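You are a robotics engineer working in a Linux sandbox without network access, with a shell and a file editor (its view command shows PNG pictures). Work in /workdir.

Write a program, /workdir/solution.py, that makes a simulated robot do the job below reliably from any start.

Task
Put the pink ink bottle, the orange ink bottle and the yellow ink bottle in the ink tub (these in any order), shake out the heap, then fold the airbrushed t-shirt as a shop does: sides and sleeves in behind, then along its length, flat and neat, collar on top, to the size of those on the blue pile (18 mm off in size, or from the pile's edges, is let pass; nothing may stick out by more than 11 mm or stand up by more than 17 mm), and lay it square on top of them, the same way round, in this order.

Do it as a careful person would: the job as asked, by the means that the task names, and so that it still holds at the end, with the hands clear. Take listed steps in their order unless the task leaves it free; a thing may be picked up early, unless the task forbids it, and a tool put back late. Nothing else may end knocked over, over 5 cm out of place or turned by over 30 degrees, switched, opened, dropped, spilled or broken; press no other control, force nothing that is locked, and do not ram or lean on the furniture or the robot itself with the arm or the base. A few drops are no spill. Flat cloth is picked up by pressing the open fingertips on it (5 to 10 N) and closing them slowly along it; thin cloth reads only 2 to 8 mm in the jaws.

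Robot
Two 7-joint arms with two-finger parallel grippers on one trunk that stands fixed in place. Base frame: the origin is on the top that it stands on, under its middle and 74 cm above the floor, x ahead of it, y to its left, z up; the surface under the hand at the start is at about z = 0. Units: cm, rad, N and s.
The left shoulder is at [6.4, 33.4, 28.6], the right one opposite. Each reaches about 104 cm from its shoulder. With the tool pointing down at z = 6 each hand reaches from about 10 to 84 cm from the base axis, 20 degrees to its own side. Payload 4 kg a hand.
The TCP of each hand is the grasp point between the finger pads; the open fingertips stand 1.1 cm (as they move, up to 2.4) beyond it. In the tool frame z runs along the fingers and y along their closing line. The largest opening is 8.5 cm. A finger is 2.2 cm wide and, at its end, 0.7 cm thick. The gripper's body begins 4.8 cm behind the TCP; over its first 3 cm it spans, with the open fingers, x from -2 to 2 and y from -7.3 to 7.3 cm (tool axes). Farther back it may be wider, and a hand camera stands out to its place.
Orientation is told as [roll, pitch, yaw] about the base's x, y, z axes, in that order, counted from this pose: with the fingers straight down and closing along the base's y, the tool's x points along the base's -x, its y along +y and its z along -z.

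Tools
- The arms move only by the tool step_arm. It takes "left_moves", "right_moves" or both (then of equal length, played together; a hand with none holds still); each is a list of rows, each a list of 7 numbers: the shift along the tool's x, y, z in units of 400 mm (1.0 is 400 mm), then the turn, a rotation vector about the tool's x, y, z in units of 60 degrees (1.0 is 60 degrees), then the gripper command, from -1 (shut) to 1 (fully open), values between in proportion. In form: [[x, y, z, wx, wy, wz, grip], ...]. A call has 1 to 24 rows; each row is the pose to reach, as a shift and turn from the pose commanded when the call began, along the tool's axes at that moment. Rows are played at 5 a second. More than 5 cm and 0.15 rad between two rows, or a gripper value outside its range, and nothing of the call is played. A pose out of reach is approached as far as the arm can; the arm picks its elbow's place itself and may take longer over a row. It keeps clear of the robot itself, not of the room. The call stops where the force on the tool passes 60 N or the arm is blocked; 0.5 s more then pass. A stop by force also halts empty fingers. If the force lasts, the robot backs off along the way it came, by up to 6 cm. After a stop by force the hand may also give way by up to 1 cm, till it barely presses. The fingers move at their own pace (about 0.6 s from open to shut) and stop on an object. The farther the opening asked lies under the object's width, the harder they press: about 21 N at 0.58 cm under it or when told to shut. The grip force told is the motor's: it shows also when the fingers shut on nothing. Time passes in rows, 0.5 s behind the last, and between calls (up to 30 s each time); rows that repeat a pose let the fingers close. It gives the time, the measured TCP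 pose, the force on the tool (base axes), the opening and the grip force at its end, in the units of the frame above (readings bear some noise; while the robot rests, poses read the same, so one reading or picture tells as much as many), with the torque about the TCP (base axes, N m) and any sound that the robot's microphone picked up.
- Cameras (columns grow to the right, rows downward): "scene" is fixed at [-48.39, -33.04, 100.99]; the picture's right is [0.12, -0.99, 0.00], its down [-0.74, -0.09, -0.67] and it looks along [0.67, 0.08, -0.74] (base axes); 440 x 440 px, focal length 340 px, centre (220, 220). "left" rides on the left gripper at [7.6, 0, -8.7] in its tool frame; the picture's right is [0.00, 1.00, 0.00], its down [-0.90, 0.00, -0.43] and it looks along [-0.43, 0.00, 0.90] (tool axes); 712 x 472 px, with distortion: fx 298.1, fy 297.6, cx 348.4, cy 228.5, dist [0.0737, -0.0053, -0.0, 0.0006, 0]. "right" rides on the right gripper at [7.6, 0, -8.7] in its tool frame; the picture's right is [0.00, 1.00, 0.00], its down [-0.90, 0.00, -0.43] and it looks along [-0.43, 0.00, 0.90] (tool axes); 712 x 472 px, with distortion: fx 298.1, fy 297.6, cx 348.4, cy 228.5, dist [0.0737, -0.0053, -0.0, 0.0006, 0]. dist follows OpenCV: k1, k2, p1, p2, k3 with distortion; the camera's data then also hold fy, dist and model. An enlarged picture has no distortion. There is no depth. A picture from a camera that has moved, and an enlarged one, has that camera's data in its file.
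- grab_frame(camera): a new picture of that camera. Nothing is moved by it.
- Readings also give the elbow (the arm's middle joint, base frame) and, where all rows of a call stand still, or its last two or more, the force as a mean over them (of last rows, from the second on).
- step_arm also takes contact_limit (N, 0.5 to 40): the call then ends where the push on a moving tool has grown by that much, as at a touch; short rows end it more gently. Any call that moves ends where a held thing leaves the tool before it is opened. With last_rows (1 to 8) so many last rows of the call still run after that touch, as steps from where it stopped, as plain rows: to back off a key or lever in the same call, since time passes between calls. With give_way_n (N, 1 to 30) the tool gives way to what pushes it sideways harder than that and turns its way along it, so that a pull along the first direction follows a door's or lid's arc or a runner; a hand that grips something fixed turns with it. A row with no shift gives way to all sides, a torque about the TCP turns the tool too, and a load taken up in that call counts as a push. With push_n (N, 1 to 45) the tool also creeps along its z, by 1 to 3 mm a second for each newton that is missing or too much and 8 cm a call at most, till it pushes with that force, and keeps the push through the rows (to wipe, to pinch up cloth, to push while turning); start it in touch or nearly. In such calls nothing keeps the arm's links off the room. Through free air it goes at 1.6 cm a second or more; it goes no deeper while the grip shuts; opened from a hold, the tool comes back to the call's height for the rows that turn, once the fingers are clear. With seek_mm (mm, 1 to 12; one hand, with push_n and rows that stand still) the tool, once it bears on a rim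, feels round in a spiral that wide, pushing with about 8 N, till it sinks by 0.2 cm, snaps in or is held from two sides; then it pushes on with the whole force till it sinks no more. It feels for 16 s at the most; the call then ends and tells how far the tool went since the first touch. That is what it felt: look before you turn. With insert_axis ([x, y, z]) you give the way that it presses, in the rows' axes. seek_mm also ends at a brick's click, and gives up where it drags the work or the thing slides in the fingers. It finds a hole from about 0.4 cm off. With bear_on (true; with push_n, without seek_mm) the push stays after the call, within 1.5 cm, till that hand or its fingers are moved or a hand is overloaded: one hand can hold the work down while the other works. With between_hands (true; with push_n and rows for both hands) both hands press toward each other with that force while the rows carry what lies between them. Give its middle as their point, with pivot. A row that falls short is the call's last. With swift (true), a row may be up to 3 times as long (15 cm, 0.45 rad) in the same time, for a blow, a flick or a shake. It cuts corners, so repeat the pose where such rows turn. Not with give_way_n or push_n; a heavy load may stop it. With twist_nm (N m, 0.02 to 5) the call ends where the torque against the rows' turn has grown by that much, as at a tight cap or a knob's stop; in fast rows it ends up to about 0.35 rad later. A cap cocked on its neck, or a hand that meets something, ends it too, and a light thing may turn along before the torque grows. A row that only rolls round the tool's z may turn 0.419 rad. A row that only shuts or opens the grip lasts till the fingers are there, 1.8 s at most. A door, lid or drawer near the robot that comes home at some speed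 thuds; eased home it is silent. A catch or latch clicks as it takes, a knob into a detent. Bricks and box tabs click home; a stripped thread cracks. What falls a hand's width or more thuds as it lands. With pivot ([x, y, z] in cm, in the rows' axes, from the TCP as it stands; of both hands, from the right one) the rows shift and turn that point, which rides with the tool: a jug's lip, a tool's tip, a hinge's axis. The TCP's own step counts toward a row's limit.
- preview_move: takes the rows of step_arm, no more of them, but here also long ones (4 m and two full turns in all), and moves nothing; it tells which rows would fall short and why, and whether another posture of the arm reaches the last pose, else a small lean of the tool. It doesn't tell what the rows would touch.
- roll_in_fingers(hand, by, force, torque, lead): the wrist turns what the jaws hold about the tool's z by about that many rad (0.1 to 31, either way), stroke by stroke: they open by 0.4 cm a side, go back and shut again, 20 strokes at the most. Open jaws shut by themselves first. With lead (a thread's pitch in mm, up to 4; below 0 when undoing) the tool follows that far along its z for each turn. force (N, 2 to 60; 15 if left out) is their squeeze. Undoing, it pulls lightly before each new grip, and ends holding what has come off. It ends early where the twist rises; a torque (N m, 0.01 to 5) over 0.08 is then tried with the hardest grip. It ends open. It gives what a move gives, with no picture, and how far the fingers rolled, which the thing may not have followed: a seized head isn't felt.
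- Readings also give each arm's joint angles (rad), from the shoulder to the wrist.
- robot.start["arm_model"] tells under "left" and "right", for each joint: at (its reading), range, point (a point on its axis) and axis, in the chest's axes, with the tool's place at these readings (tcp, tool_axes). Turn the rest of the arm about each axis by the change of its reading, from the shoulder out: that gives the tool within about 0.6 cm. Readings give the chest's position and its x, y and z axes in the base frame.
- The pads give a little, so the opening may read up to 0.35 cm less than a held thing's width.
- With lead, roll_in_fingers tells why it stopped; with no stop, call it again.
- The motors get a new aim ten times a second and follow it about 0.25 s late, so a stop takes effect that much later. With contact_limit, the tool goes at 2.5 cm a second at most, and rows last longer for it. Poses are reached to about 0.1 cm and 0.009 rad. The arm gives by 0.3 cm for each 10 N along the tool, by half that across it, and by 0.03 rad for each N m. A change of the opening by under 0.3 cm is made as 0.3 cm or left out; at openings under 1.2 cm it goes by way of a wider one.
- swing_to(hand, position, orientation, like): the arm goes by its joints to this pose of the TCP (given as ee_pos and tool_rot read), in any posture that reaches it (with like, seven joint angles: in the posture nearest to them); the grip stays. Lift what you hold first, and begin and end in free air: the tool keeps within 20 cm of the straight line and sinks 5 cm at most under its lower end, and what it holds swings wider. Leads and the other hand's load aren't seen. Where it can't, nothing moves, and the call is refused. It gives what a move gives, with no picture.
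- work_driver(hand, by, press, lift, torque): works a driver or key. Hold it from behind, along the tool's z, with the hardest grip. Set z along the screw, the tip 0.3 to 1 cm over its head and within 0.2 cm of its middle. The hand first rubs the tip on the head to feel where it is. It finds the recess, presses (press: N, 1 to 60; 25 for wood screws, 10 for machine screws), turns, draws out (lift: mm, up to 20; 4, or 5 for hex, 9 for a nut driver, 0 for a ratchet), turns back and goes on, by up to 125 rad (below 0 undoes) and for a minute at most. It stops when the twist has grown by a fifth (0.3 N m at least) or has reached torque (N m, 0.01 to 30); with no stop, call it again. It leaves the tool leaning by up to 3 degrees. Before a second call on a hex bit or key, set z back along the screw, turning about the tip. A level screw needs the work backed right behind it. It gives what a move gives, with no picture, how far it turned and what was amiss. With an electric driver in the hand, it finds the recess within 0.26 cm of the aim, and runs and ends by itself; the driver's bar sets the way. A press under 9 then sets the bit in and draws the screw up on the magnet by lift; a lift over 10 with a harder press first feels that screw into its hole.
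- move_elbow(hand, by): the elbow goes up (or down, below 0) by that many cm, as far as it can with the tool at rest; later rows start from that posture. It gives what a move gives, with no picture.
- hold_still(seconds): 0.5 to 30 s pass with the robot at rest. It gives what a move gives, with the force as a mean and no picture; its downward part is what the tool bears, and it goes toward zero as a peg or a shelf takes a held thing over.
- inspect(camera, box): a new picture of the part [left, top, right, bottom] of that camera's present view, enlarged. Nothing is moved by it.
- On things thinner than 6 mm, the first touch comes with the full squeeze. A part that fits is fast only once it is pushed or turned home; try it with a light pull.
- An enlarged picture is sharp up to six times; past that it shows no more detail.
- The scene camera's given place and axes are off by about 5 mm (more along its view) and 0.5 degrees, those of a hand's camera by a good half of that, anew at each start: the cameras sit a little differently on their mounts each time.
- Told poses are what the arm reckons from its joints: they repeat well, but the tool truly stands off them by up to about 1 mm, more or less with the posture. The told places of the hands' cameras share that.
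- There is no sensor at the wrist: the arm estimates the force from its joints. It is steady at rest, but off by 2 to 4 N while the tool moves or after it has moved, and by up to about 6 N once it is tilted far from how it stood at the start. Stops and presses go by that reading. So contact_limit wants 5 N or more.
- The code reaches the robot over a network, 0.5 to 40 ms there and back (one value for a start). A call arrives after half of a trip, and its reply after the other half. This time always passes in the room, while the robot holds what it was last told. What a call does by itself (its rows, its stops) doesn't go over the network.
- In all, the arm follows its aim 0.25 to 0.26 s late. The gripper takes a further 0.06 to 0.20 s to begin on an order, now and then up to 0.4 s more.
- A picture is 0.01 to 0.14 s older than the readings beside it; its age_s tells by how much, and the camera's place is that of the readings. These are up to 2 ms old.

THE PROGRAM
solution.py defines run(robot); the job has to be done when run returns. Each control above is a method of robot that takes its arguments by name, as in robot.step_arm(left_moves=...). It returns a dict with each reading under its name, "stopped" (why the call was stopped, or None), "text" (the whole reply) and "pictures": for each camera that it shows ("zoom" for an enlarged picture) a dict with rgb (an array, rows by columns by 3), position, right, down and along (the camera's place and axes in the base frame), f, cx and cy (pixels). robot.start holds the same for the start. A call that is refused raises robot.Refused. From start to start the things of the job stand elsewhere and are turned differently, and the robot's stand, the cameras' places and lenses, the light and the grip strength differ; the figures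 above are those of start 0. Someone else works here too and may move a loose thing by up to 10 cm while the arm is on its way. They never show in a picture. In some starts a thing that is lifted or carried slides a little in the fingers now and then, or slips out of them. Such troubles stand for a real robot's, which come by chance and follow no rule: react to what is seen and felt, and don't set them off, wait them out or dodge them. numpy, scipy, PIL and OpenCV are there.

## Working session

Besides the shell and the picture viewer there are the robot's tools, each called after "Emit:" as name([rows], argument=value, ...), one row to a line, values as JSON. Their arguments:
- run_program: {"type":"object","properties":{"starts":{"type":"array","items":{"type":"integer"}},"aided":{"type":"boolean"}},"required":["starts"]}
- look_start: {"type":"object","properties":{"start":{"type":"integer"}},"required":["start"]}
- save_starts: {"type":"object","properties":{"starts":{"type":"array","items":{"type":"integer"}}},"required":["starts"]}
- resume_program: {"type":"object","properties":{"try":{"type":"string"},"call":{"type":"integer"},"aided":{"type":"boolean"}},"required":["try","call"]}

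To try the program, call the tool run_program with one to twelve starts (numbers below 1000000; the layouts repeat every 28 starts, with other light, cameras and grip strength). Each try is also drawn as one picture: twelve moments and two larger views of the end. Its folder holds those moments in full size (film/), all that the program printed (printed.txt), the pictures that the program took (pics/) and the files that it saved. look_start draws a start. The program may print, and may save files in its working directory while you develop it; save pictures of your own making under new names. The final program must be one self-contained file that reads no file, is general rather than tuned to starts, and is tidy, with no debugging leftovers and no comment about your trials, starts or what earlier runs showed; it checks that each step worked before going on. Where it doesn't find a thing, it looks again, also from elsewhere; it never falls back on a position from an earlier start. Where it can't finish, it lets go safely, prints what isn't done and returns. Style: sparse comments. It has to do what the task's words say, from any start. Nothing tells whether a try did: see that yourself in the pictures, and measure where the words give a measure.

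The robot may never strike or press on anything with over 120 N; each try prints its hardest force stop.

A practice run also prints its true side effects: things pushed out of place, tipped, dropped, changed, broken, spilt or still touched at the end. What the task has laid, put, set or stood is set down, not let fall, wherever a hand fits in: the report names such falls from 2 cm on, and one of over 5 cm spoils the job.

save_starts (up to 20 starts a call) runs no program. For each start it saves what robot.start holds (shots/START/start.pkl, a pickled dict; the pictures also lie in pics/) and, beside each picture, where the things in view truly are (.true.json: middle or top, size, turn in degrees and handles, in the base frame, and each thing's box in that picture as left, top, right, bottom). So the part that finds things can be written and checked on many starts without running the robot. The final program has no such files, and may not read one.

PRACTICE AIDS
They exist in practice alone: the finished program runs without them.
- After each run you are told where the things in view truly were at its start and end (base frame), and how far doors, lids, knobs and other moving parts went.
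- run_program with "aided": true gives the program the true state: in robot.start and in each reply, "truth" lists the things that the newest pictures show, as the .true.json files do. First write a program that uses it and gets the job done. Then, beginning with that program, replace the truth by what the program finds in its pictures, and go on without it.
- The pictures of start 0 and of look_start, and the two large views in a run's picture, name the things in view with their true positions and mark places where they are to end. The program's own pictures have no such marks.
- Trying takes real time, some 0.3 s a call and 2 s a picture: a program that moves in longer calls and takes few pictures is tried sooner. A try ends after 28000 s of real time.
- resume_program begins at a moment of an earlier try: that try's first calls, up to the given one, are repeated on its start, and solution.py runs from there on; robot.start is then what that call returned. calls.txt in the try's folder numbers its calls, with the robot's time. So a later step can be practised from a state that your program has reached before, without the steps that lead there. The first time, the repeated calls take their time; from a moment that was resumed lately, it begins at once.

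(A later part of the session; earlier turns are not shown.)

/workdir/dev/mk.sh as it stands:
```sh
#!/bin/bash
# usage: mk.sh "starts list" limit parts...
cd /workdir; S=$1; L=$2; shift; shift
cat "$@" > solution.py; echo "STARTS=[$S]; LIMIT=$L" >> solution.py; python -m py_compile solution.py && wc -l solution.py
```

```bash
cd /workdir; for s in 28 29 32 45 48 31 35; do echo "=== $s"; awk '/checkpoint squared/{f=1} f' runs/029_start$s/log.txt | grep "push\|PILE\|STOP" | cut -c1-250; done
```

```text
=== 28
## PILE 232 [ 34.51 -40.38   6.12] [24.23 21.23] 0.88 [([35.3, -39.9, 3.1], -96.0, [21.5, 24.4, 2.1]), ([36.2, -40.2, 1.0], -99.0, [21.5, 24.4, 2.1])]
## R=2809 call 232 push [ -5.22 -36.5 ] right [ 36.6  -25.78   2.06   1.43  -0.06  -0.4    8.5 ]
## PILE 241 [ 32.19 -77.19  -0.03] [24.12 23.39] 0.82 [([32.3, -76.7, 3.1], -88.0, [21.5, 24.4, 2.1]), ([33.3, -74.4, 1.0], -87.0, [21.5, 24.4, 2.1])]
## R=2961 call 241 push [-22.71   3.25] right [ 49.03 -79.6    1.99  -3.28  -0.25   0.04   8.5 ]
## PILE 249 [ 11.73 -73.19  -0.  ] [21.   23.52] 0.71 [([10.7, -73.1, 3.1], -91.0, [21.5, 24.4, 2.1]), ([11.5, -71.1, 1.0], -90.0, [21.5, 24.4, 2.1])]
## R=3082 call 249 push [-2.1  0.3] right [ 27.56 -75.45   2.06  -3.28  -0.4    0.06   8.5 ]
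## PILE 254 [  8.8  -72.87  -0.11] [24.2  23.25] 0.84 []
=== 29
## PILE 500 [ 34.97 -46.41  -0.2 ] [23.87 20.21] 0.87 []
## R=7150 call 500 push [ -5.25 -34.75] right [ 37.16 -31.93   2.06  -1.72  -0.06  -0.4    8.5 ]
[503 t=1390.1 R=7214] step 9  |r [31.86, -67.96, 3.01] F[-1.3, 1.0, 5.6] w8.81 e[29, -46, 61] STOP stopped in row 9 (right hand): the force on the tool passed its limit at 60 N (the readings are from after the
## PILE 506 [ 32.5  -74.75   1.46] [19.01 20.86] 0.0 []
## PILE 516 [ 29.61 -78.84  -0.31] [23.04 22.03] 0.78 [([30.1, -79.2, 3.1], -103.0, [21.5, 24.4, 2.1]), ([31.5, -77.8, 1.0], -100.0, [21.5, 24.4, 2.1])]
## R=7259 call 516 push [-7.47  1.13] right [ 46.29 -81.36   1.99  -3.29  -0.25   0.04   8.5 ]
## PILE 522 [ 22.39 -77.83  -0.2 ] [23.35 22.87] 0.81 []
## R=7289 call 522 push [-0.33 -2.16] right [ 24.77 -62.13   2.06  -1.72  -0.06  -0.4    8.5 ]
## PILE 528 [ 21.2  -79.97  -0.25] [23.26 22.34] 0.82 [([21.6, -80.6, 3.1], -102.0, [21.5, 24.4, 2.1]), ([22.9, -79.2, 1.0], -100.0, [21.5, 24.4, 2.1])]
=== 32
## PILE 275 [ 39.82 -48.89   5.95] [23.17 20.12] 0.83 [([39.6, -48.5, 3.1], -105.0, [21.5, 24.4, 2.1]), ([40.6, -48.7, 1.0], -107.0, [21.5, 24.4, 2.1])]
## R=3834 call 275 push [-7.42  2.3 ] right [ 54.76 -53.53   1.99  -0.3   -0.24   0.07   8.5 ]
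## PILE 281 [ 32.75 -46.26  -0.34] [23.36 20.67] 0.83 []
## R=3883 call 281 push [-10.72 -34.49] right [ 37.11 -32.22   2.06   1.27  -0.12  -0.38   8.5 ]
[285 t=725.6 R=3984] step 9  |r [26.57, -66.11, 3.08] F[0.0, 4.7, 4.0] w8.68 e[30, -44, 61] STOP stopped in row 9 (right hand): the force on the tool passed its limit at 60 N (the readings are from after the
## PILE 288 [ 24.41 -73.51   1.3 ] [20.9  21.57] 0.0 []
## PILE 298 [ 22.72 -77.23  -0.44] [23.01 22.02] 0.81 [([22.3, -76.9, 3.1], -111.0, [21.5, 24.4, 2.1]), ([23.9, -75.7, 1.0], -109.0, [21.5, 24.4, 2.1])]
## R=4034 call 298 push [-1.06 -3.4 ] right [ 27.6  -61.55   2.06  -1.87  -0.12  -0.38   8.5 ]
## PILE 304 [ 21.33 -79.8   -0.49] [23.09 22.48] 0.79 []
=== 45
## PILE 298 [ 32.85 -53.65  -0.09] [23.52 19.82] 0.88 [([32.8, -53.4, 3.1], -97.0, [21.5, 24.4, 2.1]), ([33.7, -53.9, 1.0], -100.0, [21.5, 24.4, 2.1])]
## R=4495 call 298 push [ -3.78 -24.98] right [ 35.03 -39.26   2.06  -1.72  -0.06  -0.4    8.5 ]
[301 t=839.0 R=4561] step 4  |r [30.93, -66.0, 2.82] F[0.8, 1.8, 3.5] w8.76 e[29, -46, 61] STOP stopped in row 4 (right hand): the force on the tool passed its limit at 60 N (the readings are from after the
## PILE 304 [ 29.67 -74.27   6.17] [23.24 21.  ] 0.77 []
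## PILE 306 [ 29.13 -76.96  -0.19] [23.38 22.36] 0.86 []
## R=4579 call 306 push [-6.73  1.02] right [ 44.95 -79.36   2.06  -0.15  -0.4    0.06   8.5 ]
## PILE 311 [ 22.6  -76.58  -0.18] [23.21 21.9 ] 0.87 [([22.7, -76.9, 3.1], -102.0, [21.5, 24.4, 2.1]), ([25.1, -75.7, 1.0], -104.0, [21.5, 24.4, 2.1])]
## R=4619 call 311 push [ -1.78 -11.76] right [ 24.88 -61.54   2.06  -1.72  -0.06  -0.4    8.5 ]
[316 t=871.5 R=4660] step 4  |r [23.15, -73.41, 4.72] F[-0.3, -1.6, -0.3] w8.52 e[37, -43, 56] STOP stopped in row 2 (right hand): the held thing left the tool; the commanded pose is now the measured one
## PILE 321 [ 20.84 -88.55  -0.13] [23.54 22.17] 0.82 [([21.2, -89.2, 3.1], -100.0, [21.5, 24.4, 2.1]), ([23.5, -88.2, 1.0], -102.0, [21.5, 24.4, 2.1])]
## R=4676 call 321 push [-10.44   1.58] right [ 36.26 -90.88   1.9   -3.29  -0.12   0.02   8.5 ]
## PILE 326 [  8.   -87.02  -0.06] [23.14 22.39] 0.86 [([8.6, -87.7, 3.1], -96.0, [21.5, 24.4, 2.1]), ([10.7, -86.4, 1.0], -98.0, [21.5, 24.4, 2.1])]
## R=4717 call 326 push [ 2.34 -0.35] right [ -8.23 -84.56   2.06  -0.15   0.4   -0.06   8.5 ]
## PILE 332 [  9.37 -87.15  -0.06] [23.94 22.68] 0.81 [([9.3, -87.7, 3.1], -96.0, [21.5, 24.4, 2.1]), ([10.8, -86.4, 1.0], -98.0, [21.5, 24.4, 2.1])]
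=== 48
## PILE 231 [39.78 33.84  3.05] [23.61 20.98] 0.84 [([41.0, 33.2, 3.1], 88.0, [21.5, 24.4, 2.1]), ([40.1, 33.1, 1.0], 86.0, [21.5, 24.4, 2.1])]
## R=3631 call 231 push [ 2.12 34.36] left [38.86 19.06  2.06  1.51  0.02  0.4   8.5 ]
## PILE 239 [43.32 65.92  2.84] [23.82 23.01] 0.8 []
## R=3793 call 239 push [-10.65   0.66] left [61.21 64.82  1.9   3.08 -0.12  0.01  8.5 ]
## PILE 245 [32.97 66.84  2.85] [24.   22.46] 0.85 [([34.6, 66.4, 3.1], 78.0, [21.5, 24.4, 2.1]), ([34.4, 64.6, 1.0], 72.0, [21.5, 24.4, 2.1])]
## R=3847 call 245 push [ 1.03 16.63] left [31.89 49.44  1.99  1.51  0.02  0.25  8.5 ]
## PILE 250 [32.77 82.46  3.03] [24.23 22.32] 0.84 []
## R=3906 call 250 push [-3.69  0.23] left [49.21 81.44  1.99  3.08 -0.25  0.02  8.5 ]
## PILE 255 [28.57 82.57  3.05] [24.07 22.35] 0.84 [([29.8, 82.3, 3.1], 89.0, [21.5, 24.4, 2.1]), ([29.9, 80.8, 1.0], 83.0, [21.5, 24.4, 2.1])]
=== 31
## PILE 230 [39.46 35.94  3.18] [23.26 21.81] 0.81 [([40.6, 35.7, 3.1], 92.0, [21.5, 24.4, 2.1]), ([39.0, 37.2, 1.0], 89.0, [21.5, 24.4, 2.1])]
## R=3511 call 230 push [-6.65  0.03] left [55.45 35.88  2.06 -0.   -0.4   0.    8.5 ]
## PILE 236 [32.9  35.19  3.22] [24.29 21.25] 0.79 []
## R=3562 call 236 push [ 0.18 45.57] left [32.84 19.81  1.99  1.57  0.    0.25  8.5 ]
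## PILE 242 [33.17 79.7   3.04] [23.54 21.1 ] 0.81 [([34.7, 78.9, 3.1], 85.0, [21.5, 24.4, 2.1]), ([33.8, 79.7, 1.0], 85.0, [21.5, 24.4, 2.1])]
=== 35
## PILE 378 [65.67 22.77  2.66] [23.44 22.25] 0.86 [([64.5, 22.3, 3.1], 67.0, [21.5, 24.4, 2.1]), ([63.1, 22.2, 1.0], 64.0, [21.5, 24.4, 2.1])]
## R=4518 call 378 push [ 7.57 15.56] left [58.94  8.94  2.06  1.12  0.17  0.36  8.5 ]
## PILE 385 [73.52 37.54  2.63] [23.94 22.27] 0.84 []
```

```bash
cd /workdir; sed -n '/checkpoint squared/,/PRINT/p' runs/029_start45/log.txt | cut -c1-200; sed -n '/checkpoint squared/,/PRINT/p' runs/029_start32/log.txt | cut -c1-200; tail -40 runs/029_start36/log.txt | cut -c1-200
```

```text
## R=4491 call 296 checkpoint squared
[297 t=829.9 R=4493] step 1  |r [37.27, -46.25, 37.95] F[0.6, -2.3, 0.4] w8.52 e[8, -37, 70] 
[298 t=829.9 R=4494] grab  {'camera': 'right'} 
## PILE 298 [ 32.85 -53.65  -0.09] [23.52 19.82] 0.88 [([32.8, -53.4, 3.1], -97.0, [21.5, 24.4, 2.1]), ([33.7, -53.9, 1.0], -100.0, [21.5, 24.4, 2.1])]
## PLACED top 7.8 size None corners [-10.65  -9.52  11.25  -9.7   10.33   9.8  -11.44   9.68] own [10.84  2.92 10.86 -7.52  3.95  4.82  2.36 -4.56 11.58  1.38] [5.2, 4.8, 6.3, 4.9, 5.1]
## R=4495 call 298 push [ -3.78 -24.98] right [ 35.03 -39.26   2.06  -1.72  -0.06  -0.4    8.5 ]
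[299 t=833.0 R=4499] step 7  |r [34.88, -39.3, 10.97] F[-0.8, -1.8, 0.8] w8.52 e[23, -33, 67] 
[300 t=837.5 R=4546] step 20  |r [31.73, -60.94, 2.55] F[0.5, 8.9, 15.4] w8.81 e[31, -41, 61] 
[301 t=839.0 R=4561] step 4  |r [30.93, -66.0, 2.82] F[0.8, 1.8, 3.5] w8.76 e[29, -46, 61] STOP stopped in row 4 (right hand): the force on the tool passed its limit at 60 N (the readings are from aft
[302 t=840.1 R=4569] step 2  |r [30.98, -65.93, 11.71] F[-0.1, 1.0, -1.8] w8.52 e[19, -45, 67] 
## PRINT call 302 Looking at the pile again: stopped in row 4 (right hand): the force on the tool passed its limit at 60 N (the readings are from after the stop); the commanded pose is now the measure
## R=3830 call 273 checkpoint squared
[274 t=699.2 R=3832] step 1  |r [34.11, -52.22, 37.91] F[0.2, 0.0, 2.3] w8.51 e[3, -38, 70] 
[275 t=699.2 R=3833] grab  {'camera': 'right'} 
## PILE 275 [ 39.82 -48.89   5.95] [23.17 20.12] 0.83 [([39.6, -48.5, 3.1], -105.0, [21.5, 24.4, 2.1]), ([40.6, -48.7, 1.0], -107.0, [21.5, 24.4, 2.1])]
## PLACED top 7.5 size None corners [-10.05  -9.6   10.9  -10.55  10.08  10.   -10.47   9.18] own [11.09  3.05 11.51 -8.01  3.09  6.02  2.69 -5.12 11.34 -0.14] [4.6, 5.1, 5.5, 5.5, 4.8]
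## R=3834 call 275 push [-7.42  2.3 ] right [ 54.76 -53.53   1.99  -0.3   -0.24   0.07   8.5 ]
[276 t=702.9 R=3838] step 8  |r [54.76, -53.54, 11.06] F[-1.2, 1.3, 1.6] w8.51 e[33, -53, 53] 
[277 t=705.7 R=3841] swin  {'hand': 'right'} |r [54.75, -53.49, 11.03] F[-0.6, 1.4, 0.7] w8.51 e[36, -46, 55] 
[278 t=709.0 R=3869] step 14  |r [45.23, -50.63, 2.51] F[3.7, 0.6, 7.8] w8.61 e[34, -46, 57] 
[279 t=710.5 R=3877] step 4  |r [47.31, -51.25, 12.02] F[-0.1, 2.4, -0.1] w8.51 e[31, -44, 60] 
[280 t=713.8 R=3881] step 9  |r [37.41, -46.23, 50.0] F[-1.7, 1.3, -0.2] w8.51 e[7, -34, 71] 
[281 t=713.8 R=3883] grab  {'camera': 'right'} 
## PILE 281 [ 32.75 -46.26  -0.34] [23.36 20.67] 0.83 []
## PLACED top 7.5 size None corners [-10.21  -9.69  10.75 -10.78  10.08   9.76 -11.09   8.45] own [11.02  2.88 11.4  -8.12  3.06  5.91  2.65 -5.26 11.3  -0.31] [4.6, 5.1, 5.5, 5.5, 4.8]
## R=3883 call 281 push [-10.72 -34.49] right [ 37.11 -32.22   2.06   1.27  -0.12  -0.38   8.5 ]
[282 t=717.0 R=3888] step 9  |r [37.16, -32.19, 10.98] F[-0.4, 1.9, 1.1] w8.51 e[27, -33, 65] 
[283 t=718.7 R=3890] swin  {'hand': 'right'} |r [37.21, -32.26, 10.96] F[-1.1, 1.4, -0.8] w8.51 e[25, -27, 66] 
[284 t=723.3 R=3953] step 20  |r [29.85, -55.57, 2.53] F[0.2, 8.7, 11.3] w8.68 e[32, -36, 61] 
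[285 t=725.6 R=3984] step 9  |r [26.57, -66.11, 3.08] F[0.0, 4.7, 4.0] w8.68 e[30, -44, 61] STOP stopped in row 9 (right hand): the force on the tool passed its limit at 60 N (the readings are from af
[286 t=726.6 R=3987] step 2  |r [26.72, -66.1, 11.93] F[-0.9, 2.1, -1.7] w8.51 e[18, -44, 68] 
## PRINT call 286 Looking at the pile again: stopped in row 9 (right hand): the force on the tool passed its limit at 60 N (the readings are from after the stop); the commanded pose is now the measure
[41 t=83.5 R=169] grab  {'camera': 'right'} 
## BOTTLE 41 orange [ 17.96 -12.49  -1.25] 3.6 [1.21] [([18.5, -13.2, 5.0], -112.0, 0)]
## R=171 call 41 bottle plan 6.4 yellow left 7 [ 28.69 -12.31   7.    -1.11   0.    -0.     6.  ] None
[42 t=89.8 R=178] step 18  |l [28.64, -12.36, 19.94] F[0.1, 0.6, 0.8] w8.52 e[23, 16, 63] 
[43 t=89.8 R=180] grab  {'camera': 'left'} 
## R=182 call 43 bottle plan 6.4 yellow left 7 [ 18.02 -13.58   7.    -1.32   0.    -0.     6.  ] None
[44 t=92.7 R=185] step 3  |l [18.02, -13.57, 20.04] F[0.3, -0.2, 0.6] w8.52 e[19, 15, 64] 
[45 t=92.7 R=186] grab  {'camera': 'left'} 
## R=188 call 45 bottle plan 6.4 yellow left 7 [ 28.65 -12.3    7.    -1.11   0.    -0.     6.  ] None
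[46 t=95.5 R=190] step 3  |l [28.68, -12.29, 19.98] F[-0.2, -0.4, 0.0] w8.52 e[23, 16, 63] 
[47 t=95.5 R=192] grab  {'camera': 'left'} 
## R=194 call 47 bottle plan 6.4 yellow left 7 [ 18.1  -13.54   7.    -1.32   0.    -0.     6.  ] None
[48 t=98.6 R=196] step 3  |l [18.02, -13.52, 19.96] F[1.2, -0.4, 0.8] w8.48 e[19, 15, 64] 
[49 t=98.6 R=197] grab  {'camera': 'left'} 
## R=200 call 49 bottle plan 6.4 yellow left 7 [ 28.61 -12.32   7.    -1.11   0.    -0.     6.  ] None
[50 t=101.4 R=202] step 3  |l [28.64, -12.27, 19.92] F[0.2, 0.5, 0.8] w8.52 e[23, 16, 63] 
[51 t=101.4 R=203] grab  {'camera': 'left'} 
## R=207 call 51 bottle plan 6.4 yellow left 7 [ 18.05 -13.59   7.    -1.32   0.    -0.     6.  ] None
[52 t=104.1 R=209] step 3  |l [18.09, -13.6, 20.01] F[0.4, 0.0, 2.0] w8.52 e[19, 15, 64] 
[53 t=104.1 R=210] grab  {'camera': 'left'} 
## R=215 call 53 bottle plan 6.4 yellow left 7 [ 28.61 -12.34   7.    -1.11   0.    -0.     6.  ] None
[54 t=107.3 R=218] step 3  |l [28.67, -12.37, 19.93] F[-0.5, -0.2, 0.6] w8.52 e[23, 16, 63] 
[55 t=107.3 R=219] grab  {'camera': 'left'} 
## R=227 call 55 bottle plan 6.4 yellow left 7 [ 17.99 -13.54   7.    -1.32   0.    -0.     6.  ] None
[56 t=111.1 R=231] step 3  |l [18.01, -13.56, 19.99] F[0.4, -0.2, 0.8] w8.52 e[19, 15, 64] 
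[57 t=111.1 R=232] grab  {'camera': 'left'} 
## R=240 call 57 bottle plan 6.4 yellow left 7 [ 28.66 -12.32   7.    -1.11   0.    -0.     6.  ] None
[58 t=114.5 R=243] step 3  |l [28.6, -12.32, 19.99] F[-0.3, -1.4, 1.3] w8.48 e[23, 16, 63] 
[59 t=114.5 R=244] grab  {'camera': 'left'} 
## R=251 call 59 bottle plan 6.4 yellow left 7 [ 18.03 -13.58   7.    -1.32   0.    -0.     6.  ] None
[60 t=117.8 R=254] step 3  |l [18.03, -13.57, 20.01] F[0.0, -0.1, 0.8] w8.48 e[19, 15, 64] 
[61 t=117.8 R=255] grab  {'camera': 'left'} 
## R=262 call 61 bottle plan 6.4 yellow left 7 [ 28.61 -12.33   7.    -1.11   0.    -0.     6.  ] None
[62 t=121.0 R=265] step 3  |l [28.47, -12.38, 20.0] F[0.2, 0.4, 0.3] w8.48 e[23, 16, 63] 
[63 t=121.0 R=266] grab  {'camera': 'left'} 
## R=275 call 63 bottle plan 6.4 yellow left 7 [ 18.04 -13.59   7.    -1.32   0.    -0.     6.  ] None
[64 t=124.3 R=277] step 3  |l [18.15, -13.57, 19.95] F[0.0, -0.4, -0.4] w8.48 e[19, 15, 64] 
[65 t=124.3 R=279] grab  {'camera': 'left'} 
## PRINT call 65 Stopped: the bottles are not all in the tub
## PRINT call 65 Not done: put the ink bottles in the tub; shake out the t-shirt, fold it and lay it neatly on the pile
```

```bash
cd /workdir; ls; wc -l src/*; cat dev/b.sh; cat dev/h0.py; cat dev/e17.py
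```

```text
__pycache__
dev
pics
rooms
runs
shots
solution.py
src
start0
   343 src/p1_geom.py
   233 src/p2_vision.py
   333 src/p3_rig.py
   349 src/p4_things.py
   157 src/p5_shirt.py
   391 src/p6_plan.py
   344 src/p7_cloth.py
   581 src/p8_fold.py
    24 src/p9_run.py
  2755 total
#!/bin/bash
cd /workdir; dev/mk.sh "$1" $2 src/p[1-9]*.py dev/xlog.py dev/draw.py dev/h0.py ${3:-dev/e5.py}
import os, re
TUB_SPOTS = np.array([[-3.4, -2.4], [3.4, -2.4], [0., 2.6]])
V = {}
class TimeUp(BaseException): pass
K = int(re.search(r'start(\d+)', os.getcwd()).group(1)); NP = [0]; CUR = {}
def shirt_truth(rig):
    t = truth(rig, 'airbrushed t-shirt'); return t[0] if t else None
def save(name, im): NP[0] += 1; cv2.imwrite(f'x{NP[0]:02d}_{name}.png', im[..., ::-1])
def view_data(views):
    return [dict(rgb=v.rgb, position=v.position, right=v.axes[0], down=v.axes[1], along=v.axes[2], f=v.focal[0], fy=v.focal[1], cx=v.centre[0], cy=v.centre[1], dist=v.dist, hand=v.hand, hiders=v.hiders, colour=v.bench_colour) for v in views]
def flat(views, frame, name, text, z, size=(30, 18), cell=.1, boxes=(), extra=None):
    local = product(np.arange(size[0], -size[0], -cell), np.arange(size[1], -size[1], -cell)).reshape(int(round(2 * size[0] / cell)), -1, 2)
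    class G: xy = to_world(frame, local)
    M = Mosaic(G, views, z); im = np.stack([M(lambda w: w.rgb[..., k]) for k in range(3)], -1).astype(np.uint8).copy()
    for pts, col in boxes:
        for p in (size - to_local(frame, np.array(pts))) / cell: cv2.circle(im, (int(p[1]), int(p[0])), 2, col, -1)
    cv2.putText(im, f'{K} {name} {text}', (2, 14), 0, .45, (255, 255, 0), 1); save(name, im)
    dump(f'v{NP[0]:02d}', dict(frame=frame, views=view_data(views), extra=extra))
def zoom(f, xy, z, name, half=70):
    v = f.rig.view('scene'); uv = v.pixel(at_height(xy, z)); b = np.clip([uv[0] - half, uv[1] - half, uv[0] + half, uv[1] + half], 0, 439).astype(int).tolist()
    if b[2] - b[0] > 30 and b[3] - b[1] > 30: save(name, f.rig.call('inspect', camera='scene', box=b)['pictures']['zoom']['rgb'])
def note(*a):
    if a[0] == 'tick':
        if time.time() - T0 > LIMIT: raise TimeUp()
    elif a[0] == 'room':
        save_room(a[1].room); say('## ROOM', NCALL[0], f'R={time.time()-T0:.0f}')
    elif a[0] == 'bottle':
        b = a[1].room.things[a[2]]; say('## BOTTLE', NCALL[0], a[2], b.frame, b.height, np.array(a[3]), [(t['centre'], t['yaw'], t['tilt']) for t in truth(a[1], a[2] + ' ink bottle')])
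    elif a[0] in ('tub', 'tub held'):
        say('##', a[0], NCALL[0], *a[2:], [(t['top'], t['yaw']) for t in truth(a[1], 'ink tub inside')])
    elif a[0] == 'hang':
        if V.get('hang_pics'):
            s = a[1].rig.aim; zoom(a[1], middle(s), max(s['left'][2], s['right'][2]) / 2, 'hang', 75)
    elif a[0] == 'pinched':
        if V.get('hang_pics'): hand_pics(a[1], 'pinched')
    elif a[0] == 'measured':
        f, b = a[1:3]; t = shirt_truth(f.rig) or {}
        say('## MEASURED', NCALL[0], *a[3:], 'true', t.get('size'), t.get('top_z'))
        flat([v for v in f.shirt.views if v.hand], b.frame, 'folded', f"{b.size.round(1)} top {t.get('top_z')}", f.shirt.z, (30, 18) if b.size[0] > 35 else (18, 18), boxes=[(b.corners(), (255, 0, 0))])
    elif a[0] == 'pile':
        f, pile, match, views = a[1:]; t = shirt_truth(f.rig) or {}; tp = truth(f.rig, 'folded t-shirt')
        say('## PILE', NCALL[0], pile.frame, pile.size, round(match, 2), [(x['centre'], x['yaw'], x.get('size')) for x in tp])
        on = t and pile.distance(np.array(t['centre'])) < 0
        if on: say('## PLACED top', t.get('top_z'), 'size', t.get('size'), 'corners', to_local(pile.frame, t['corners']).ravel(), 'own', to_local(pile.frame, t['own_corners'] + [t['neck']]).ravel(), [c[2] for c in t['own_corners'] + [t['neck']]])
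        flat(views, pile.frame, 'pile', f"top {t.get('top_z') if on else ''}", pile.height - 1.6, (18, 18), boxes=[(pile.corners(), (255, 0, 0))] + ([(t['corners'], (255, 255, 0))] if on else []), extra=dict(shirt=t, pile=tp))
    else:
        say('##', f'R={time.time()-T0:.0f}', f'call {NCALL[0]}', *a)
_look = Handler.look
def _look2(self, near, z=.5):
    _look(self, near, z); t = shirt_truth(self.rig); m = self.match
    say('## LOOK', NP[0] + 1, f'call {NCALL[0]} R={time.time()-T0:.0f} area {self.shirt.area:.0f} score {m.score:.0f} print {m.print_seen:.0f} frame', m.frame, {k: t.get(k) for k in ('own_corners', 'neck', 'lies_open', 'top_z', 'size')} if t else None)
    save('look', draw(self.shirt, m, t if t and 'own_corners' in t else None, f'{K}.{NP[0]+1} {self.shirt.area:.0f} s{m.score:.0f} p{m.print_seen:.0f} R{time.time()-T0:.0f}'))
    dump(f'x{NP[0]:02d}', dict(outline=self.shirt.outline, printed=self.shirt.printed, frame=m.frame, truth=t, call=NCALL[0]))
Handler.look = _look2
_print = print
def print(*a): say('## PRINT', f'call {NCALL[0]}', *a); _print(*(str(x)[:90] for x in a))
def save_room(room, name='room'):
    dump(name, {k: dict(v.__dict__) for k, v in dict(room.things, bench=room.bench).items()})
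def resumed(robot, near=None, z=.5, path=None, quick=False):
    rig = Rig(robot); d = pickle.load(open(path or f'/workdir/rooms/{K % 28}.pkl', 'rb')); T = {}
    for k, v in d.items():
        o = (Block if 'frame' in v else Lump).__new__(Block if 'frame' in v else Lump); o.__dict__.update(v); T[k] = o
    b = T.pop('bench'); rig.room = room = Room(b, [np.sign(to_local(b.frame, T['heap'].xy)[1])]); room.things.update(T)
    if not path:
        for i, k in zip(INKS, TUB_SPOTS): room.things[i] = standing(to_world(room.things['tub'].frame, k))
    see = Folder.see_pile
    if quick: Folder.see_pile = lambda s, *a: s.room.things['pile']
    f = Folder(rig); Folder.see_pile = see
    if near is not None: f.look(near, z)
    return f
def guarded(body):
    def run(robot):
        try: body(robot)
        except TimeUp: say('## TIME UP'); _print('time up')
        except Exception as e: say(traceback.format_exc()); _print('error', repr(e)[:150])
    return run
def stereo(f, frame, z, name, size=(16, 16)):
    rig = f.rig; best = None
    for hand in HANDS:
        az = azimuth(hand, frame[:2]); out, roll, up = product(np.arange(0, .9, .1), np.arange(-1.2, 1.3, .3), [24, 28, 32]).T
        s = state(np.zeros((len(out), 2)), 0., az + roll, out[:, None] * heading(az)); axes = tool_axes(s)
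        look = axes @ unit(CAMERA_AXES[2] - .3 * CAMERA_AXES[1]); s[:, :3] = at_height(frame[:2], z) - up[:, None] * look - axes @ CAMERA_AT
        side = np.pad(4.5 * axes[:, :, 1], ((0, 0), (0, 4))); m = np.min([rig.room.margin(hand, s + k * side) for k in (-1, 1)], 0)
        sc = np.minimum(m, 3) - 6 * (1 + look[:, 2]) - .1 * up - 9 * (s[:, 2] < z + 8) - .01 * rig.effort(hand, s); i = sc.argmax()
        if best is None or sc[i] > best[0]: best = sc[i], hand, s[i], side[i]
    _, hand, s, side = best; rig.travel(hand, s - side, sight=at_height(to_world(frame, 10 * product([-1, 0, 1], [-1, 0, 1])), z + 8)); views = []
    for k in (-1, 0, 1):
        if k > -1: rig.play(rig.script(hand).to({hand: s + k * side}).wait(1))
        views.append(rig.view(hand))
    t = shirt_truth(rig) or {}; flat([views[1], views[0], views[2]], frame, name, f"top {t.get('top_z')}", z, size)
def placed(f, pile):
    rig = f.rig; stereo(f, pile.frame, 6., 'end'); t = shirt_truth(rig) or {}
    say('## PLACED', NCALL[0], 'top', t.get('top_z'), 'corners', to_local(pile.frame, t['corners']).ravel(), 'own', to_local(pile.frame, t['own_corners'] + [t['neck']]).ravel(), [c[2] for c in t['own_corners'] + [t['neck']]], t['centre'][2], [(x['centre'], x['yaw']) for x in truth(rig, 'folded t-shirt')], pile.frame, pile.size)
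    zoom(f, pile.xy, 5., 'side', 55)
def hand_pics(f, name):
    ims = [f.rig.view(h).rgb[130:400, 200:500] for h in HANDS]; save(name, np.hstack(ims))
def quick(robot, pile):
    Folder.plan_ahead = lambda s: None
    f = resumed(robot, quick=True); f.room.things['pile'] = f.reach.kept_free = f.work = f.home = pile; return f
_run = run
run = guarded(_run)
```

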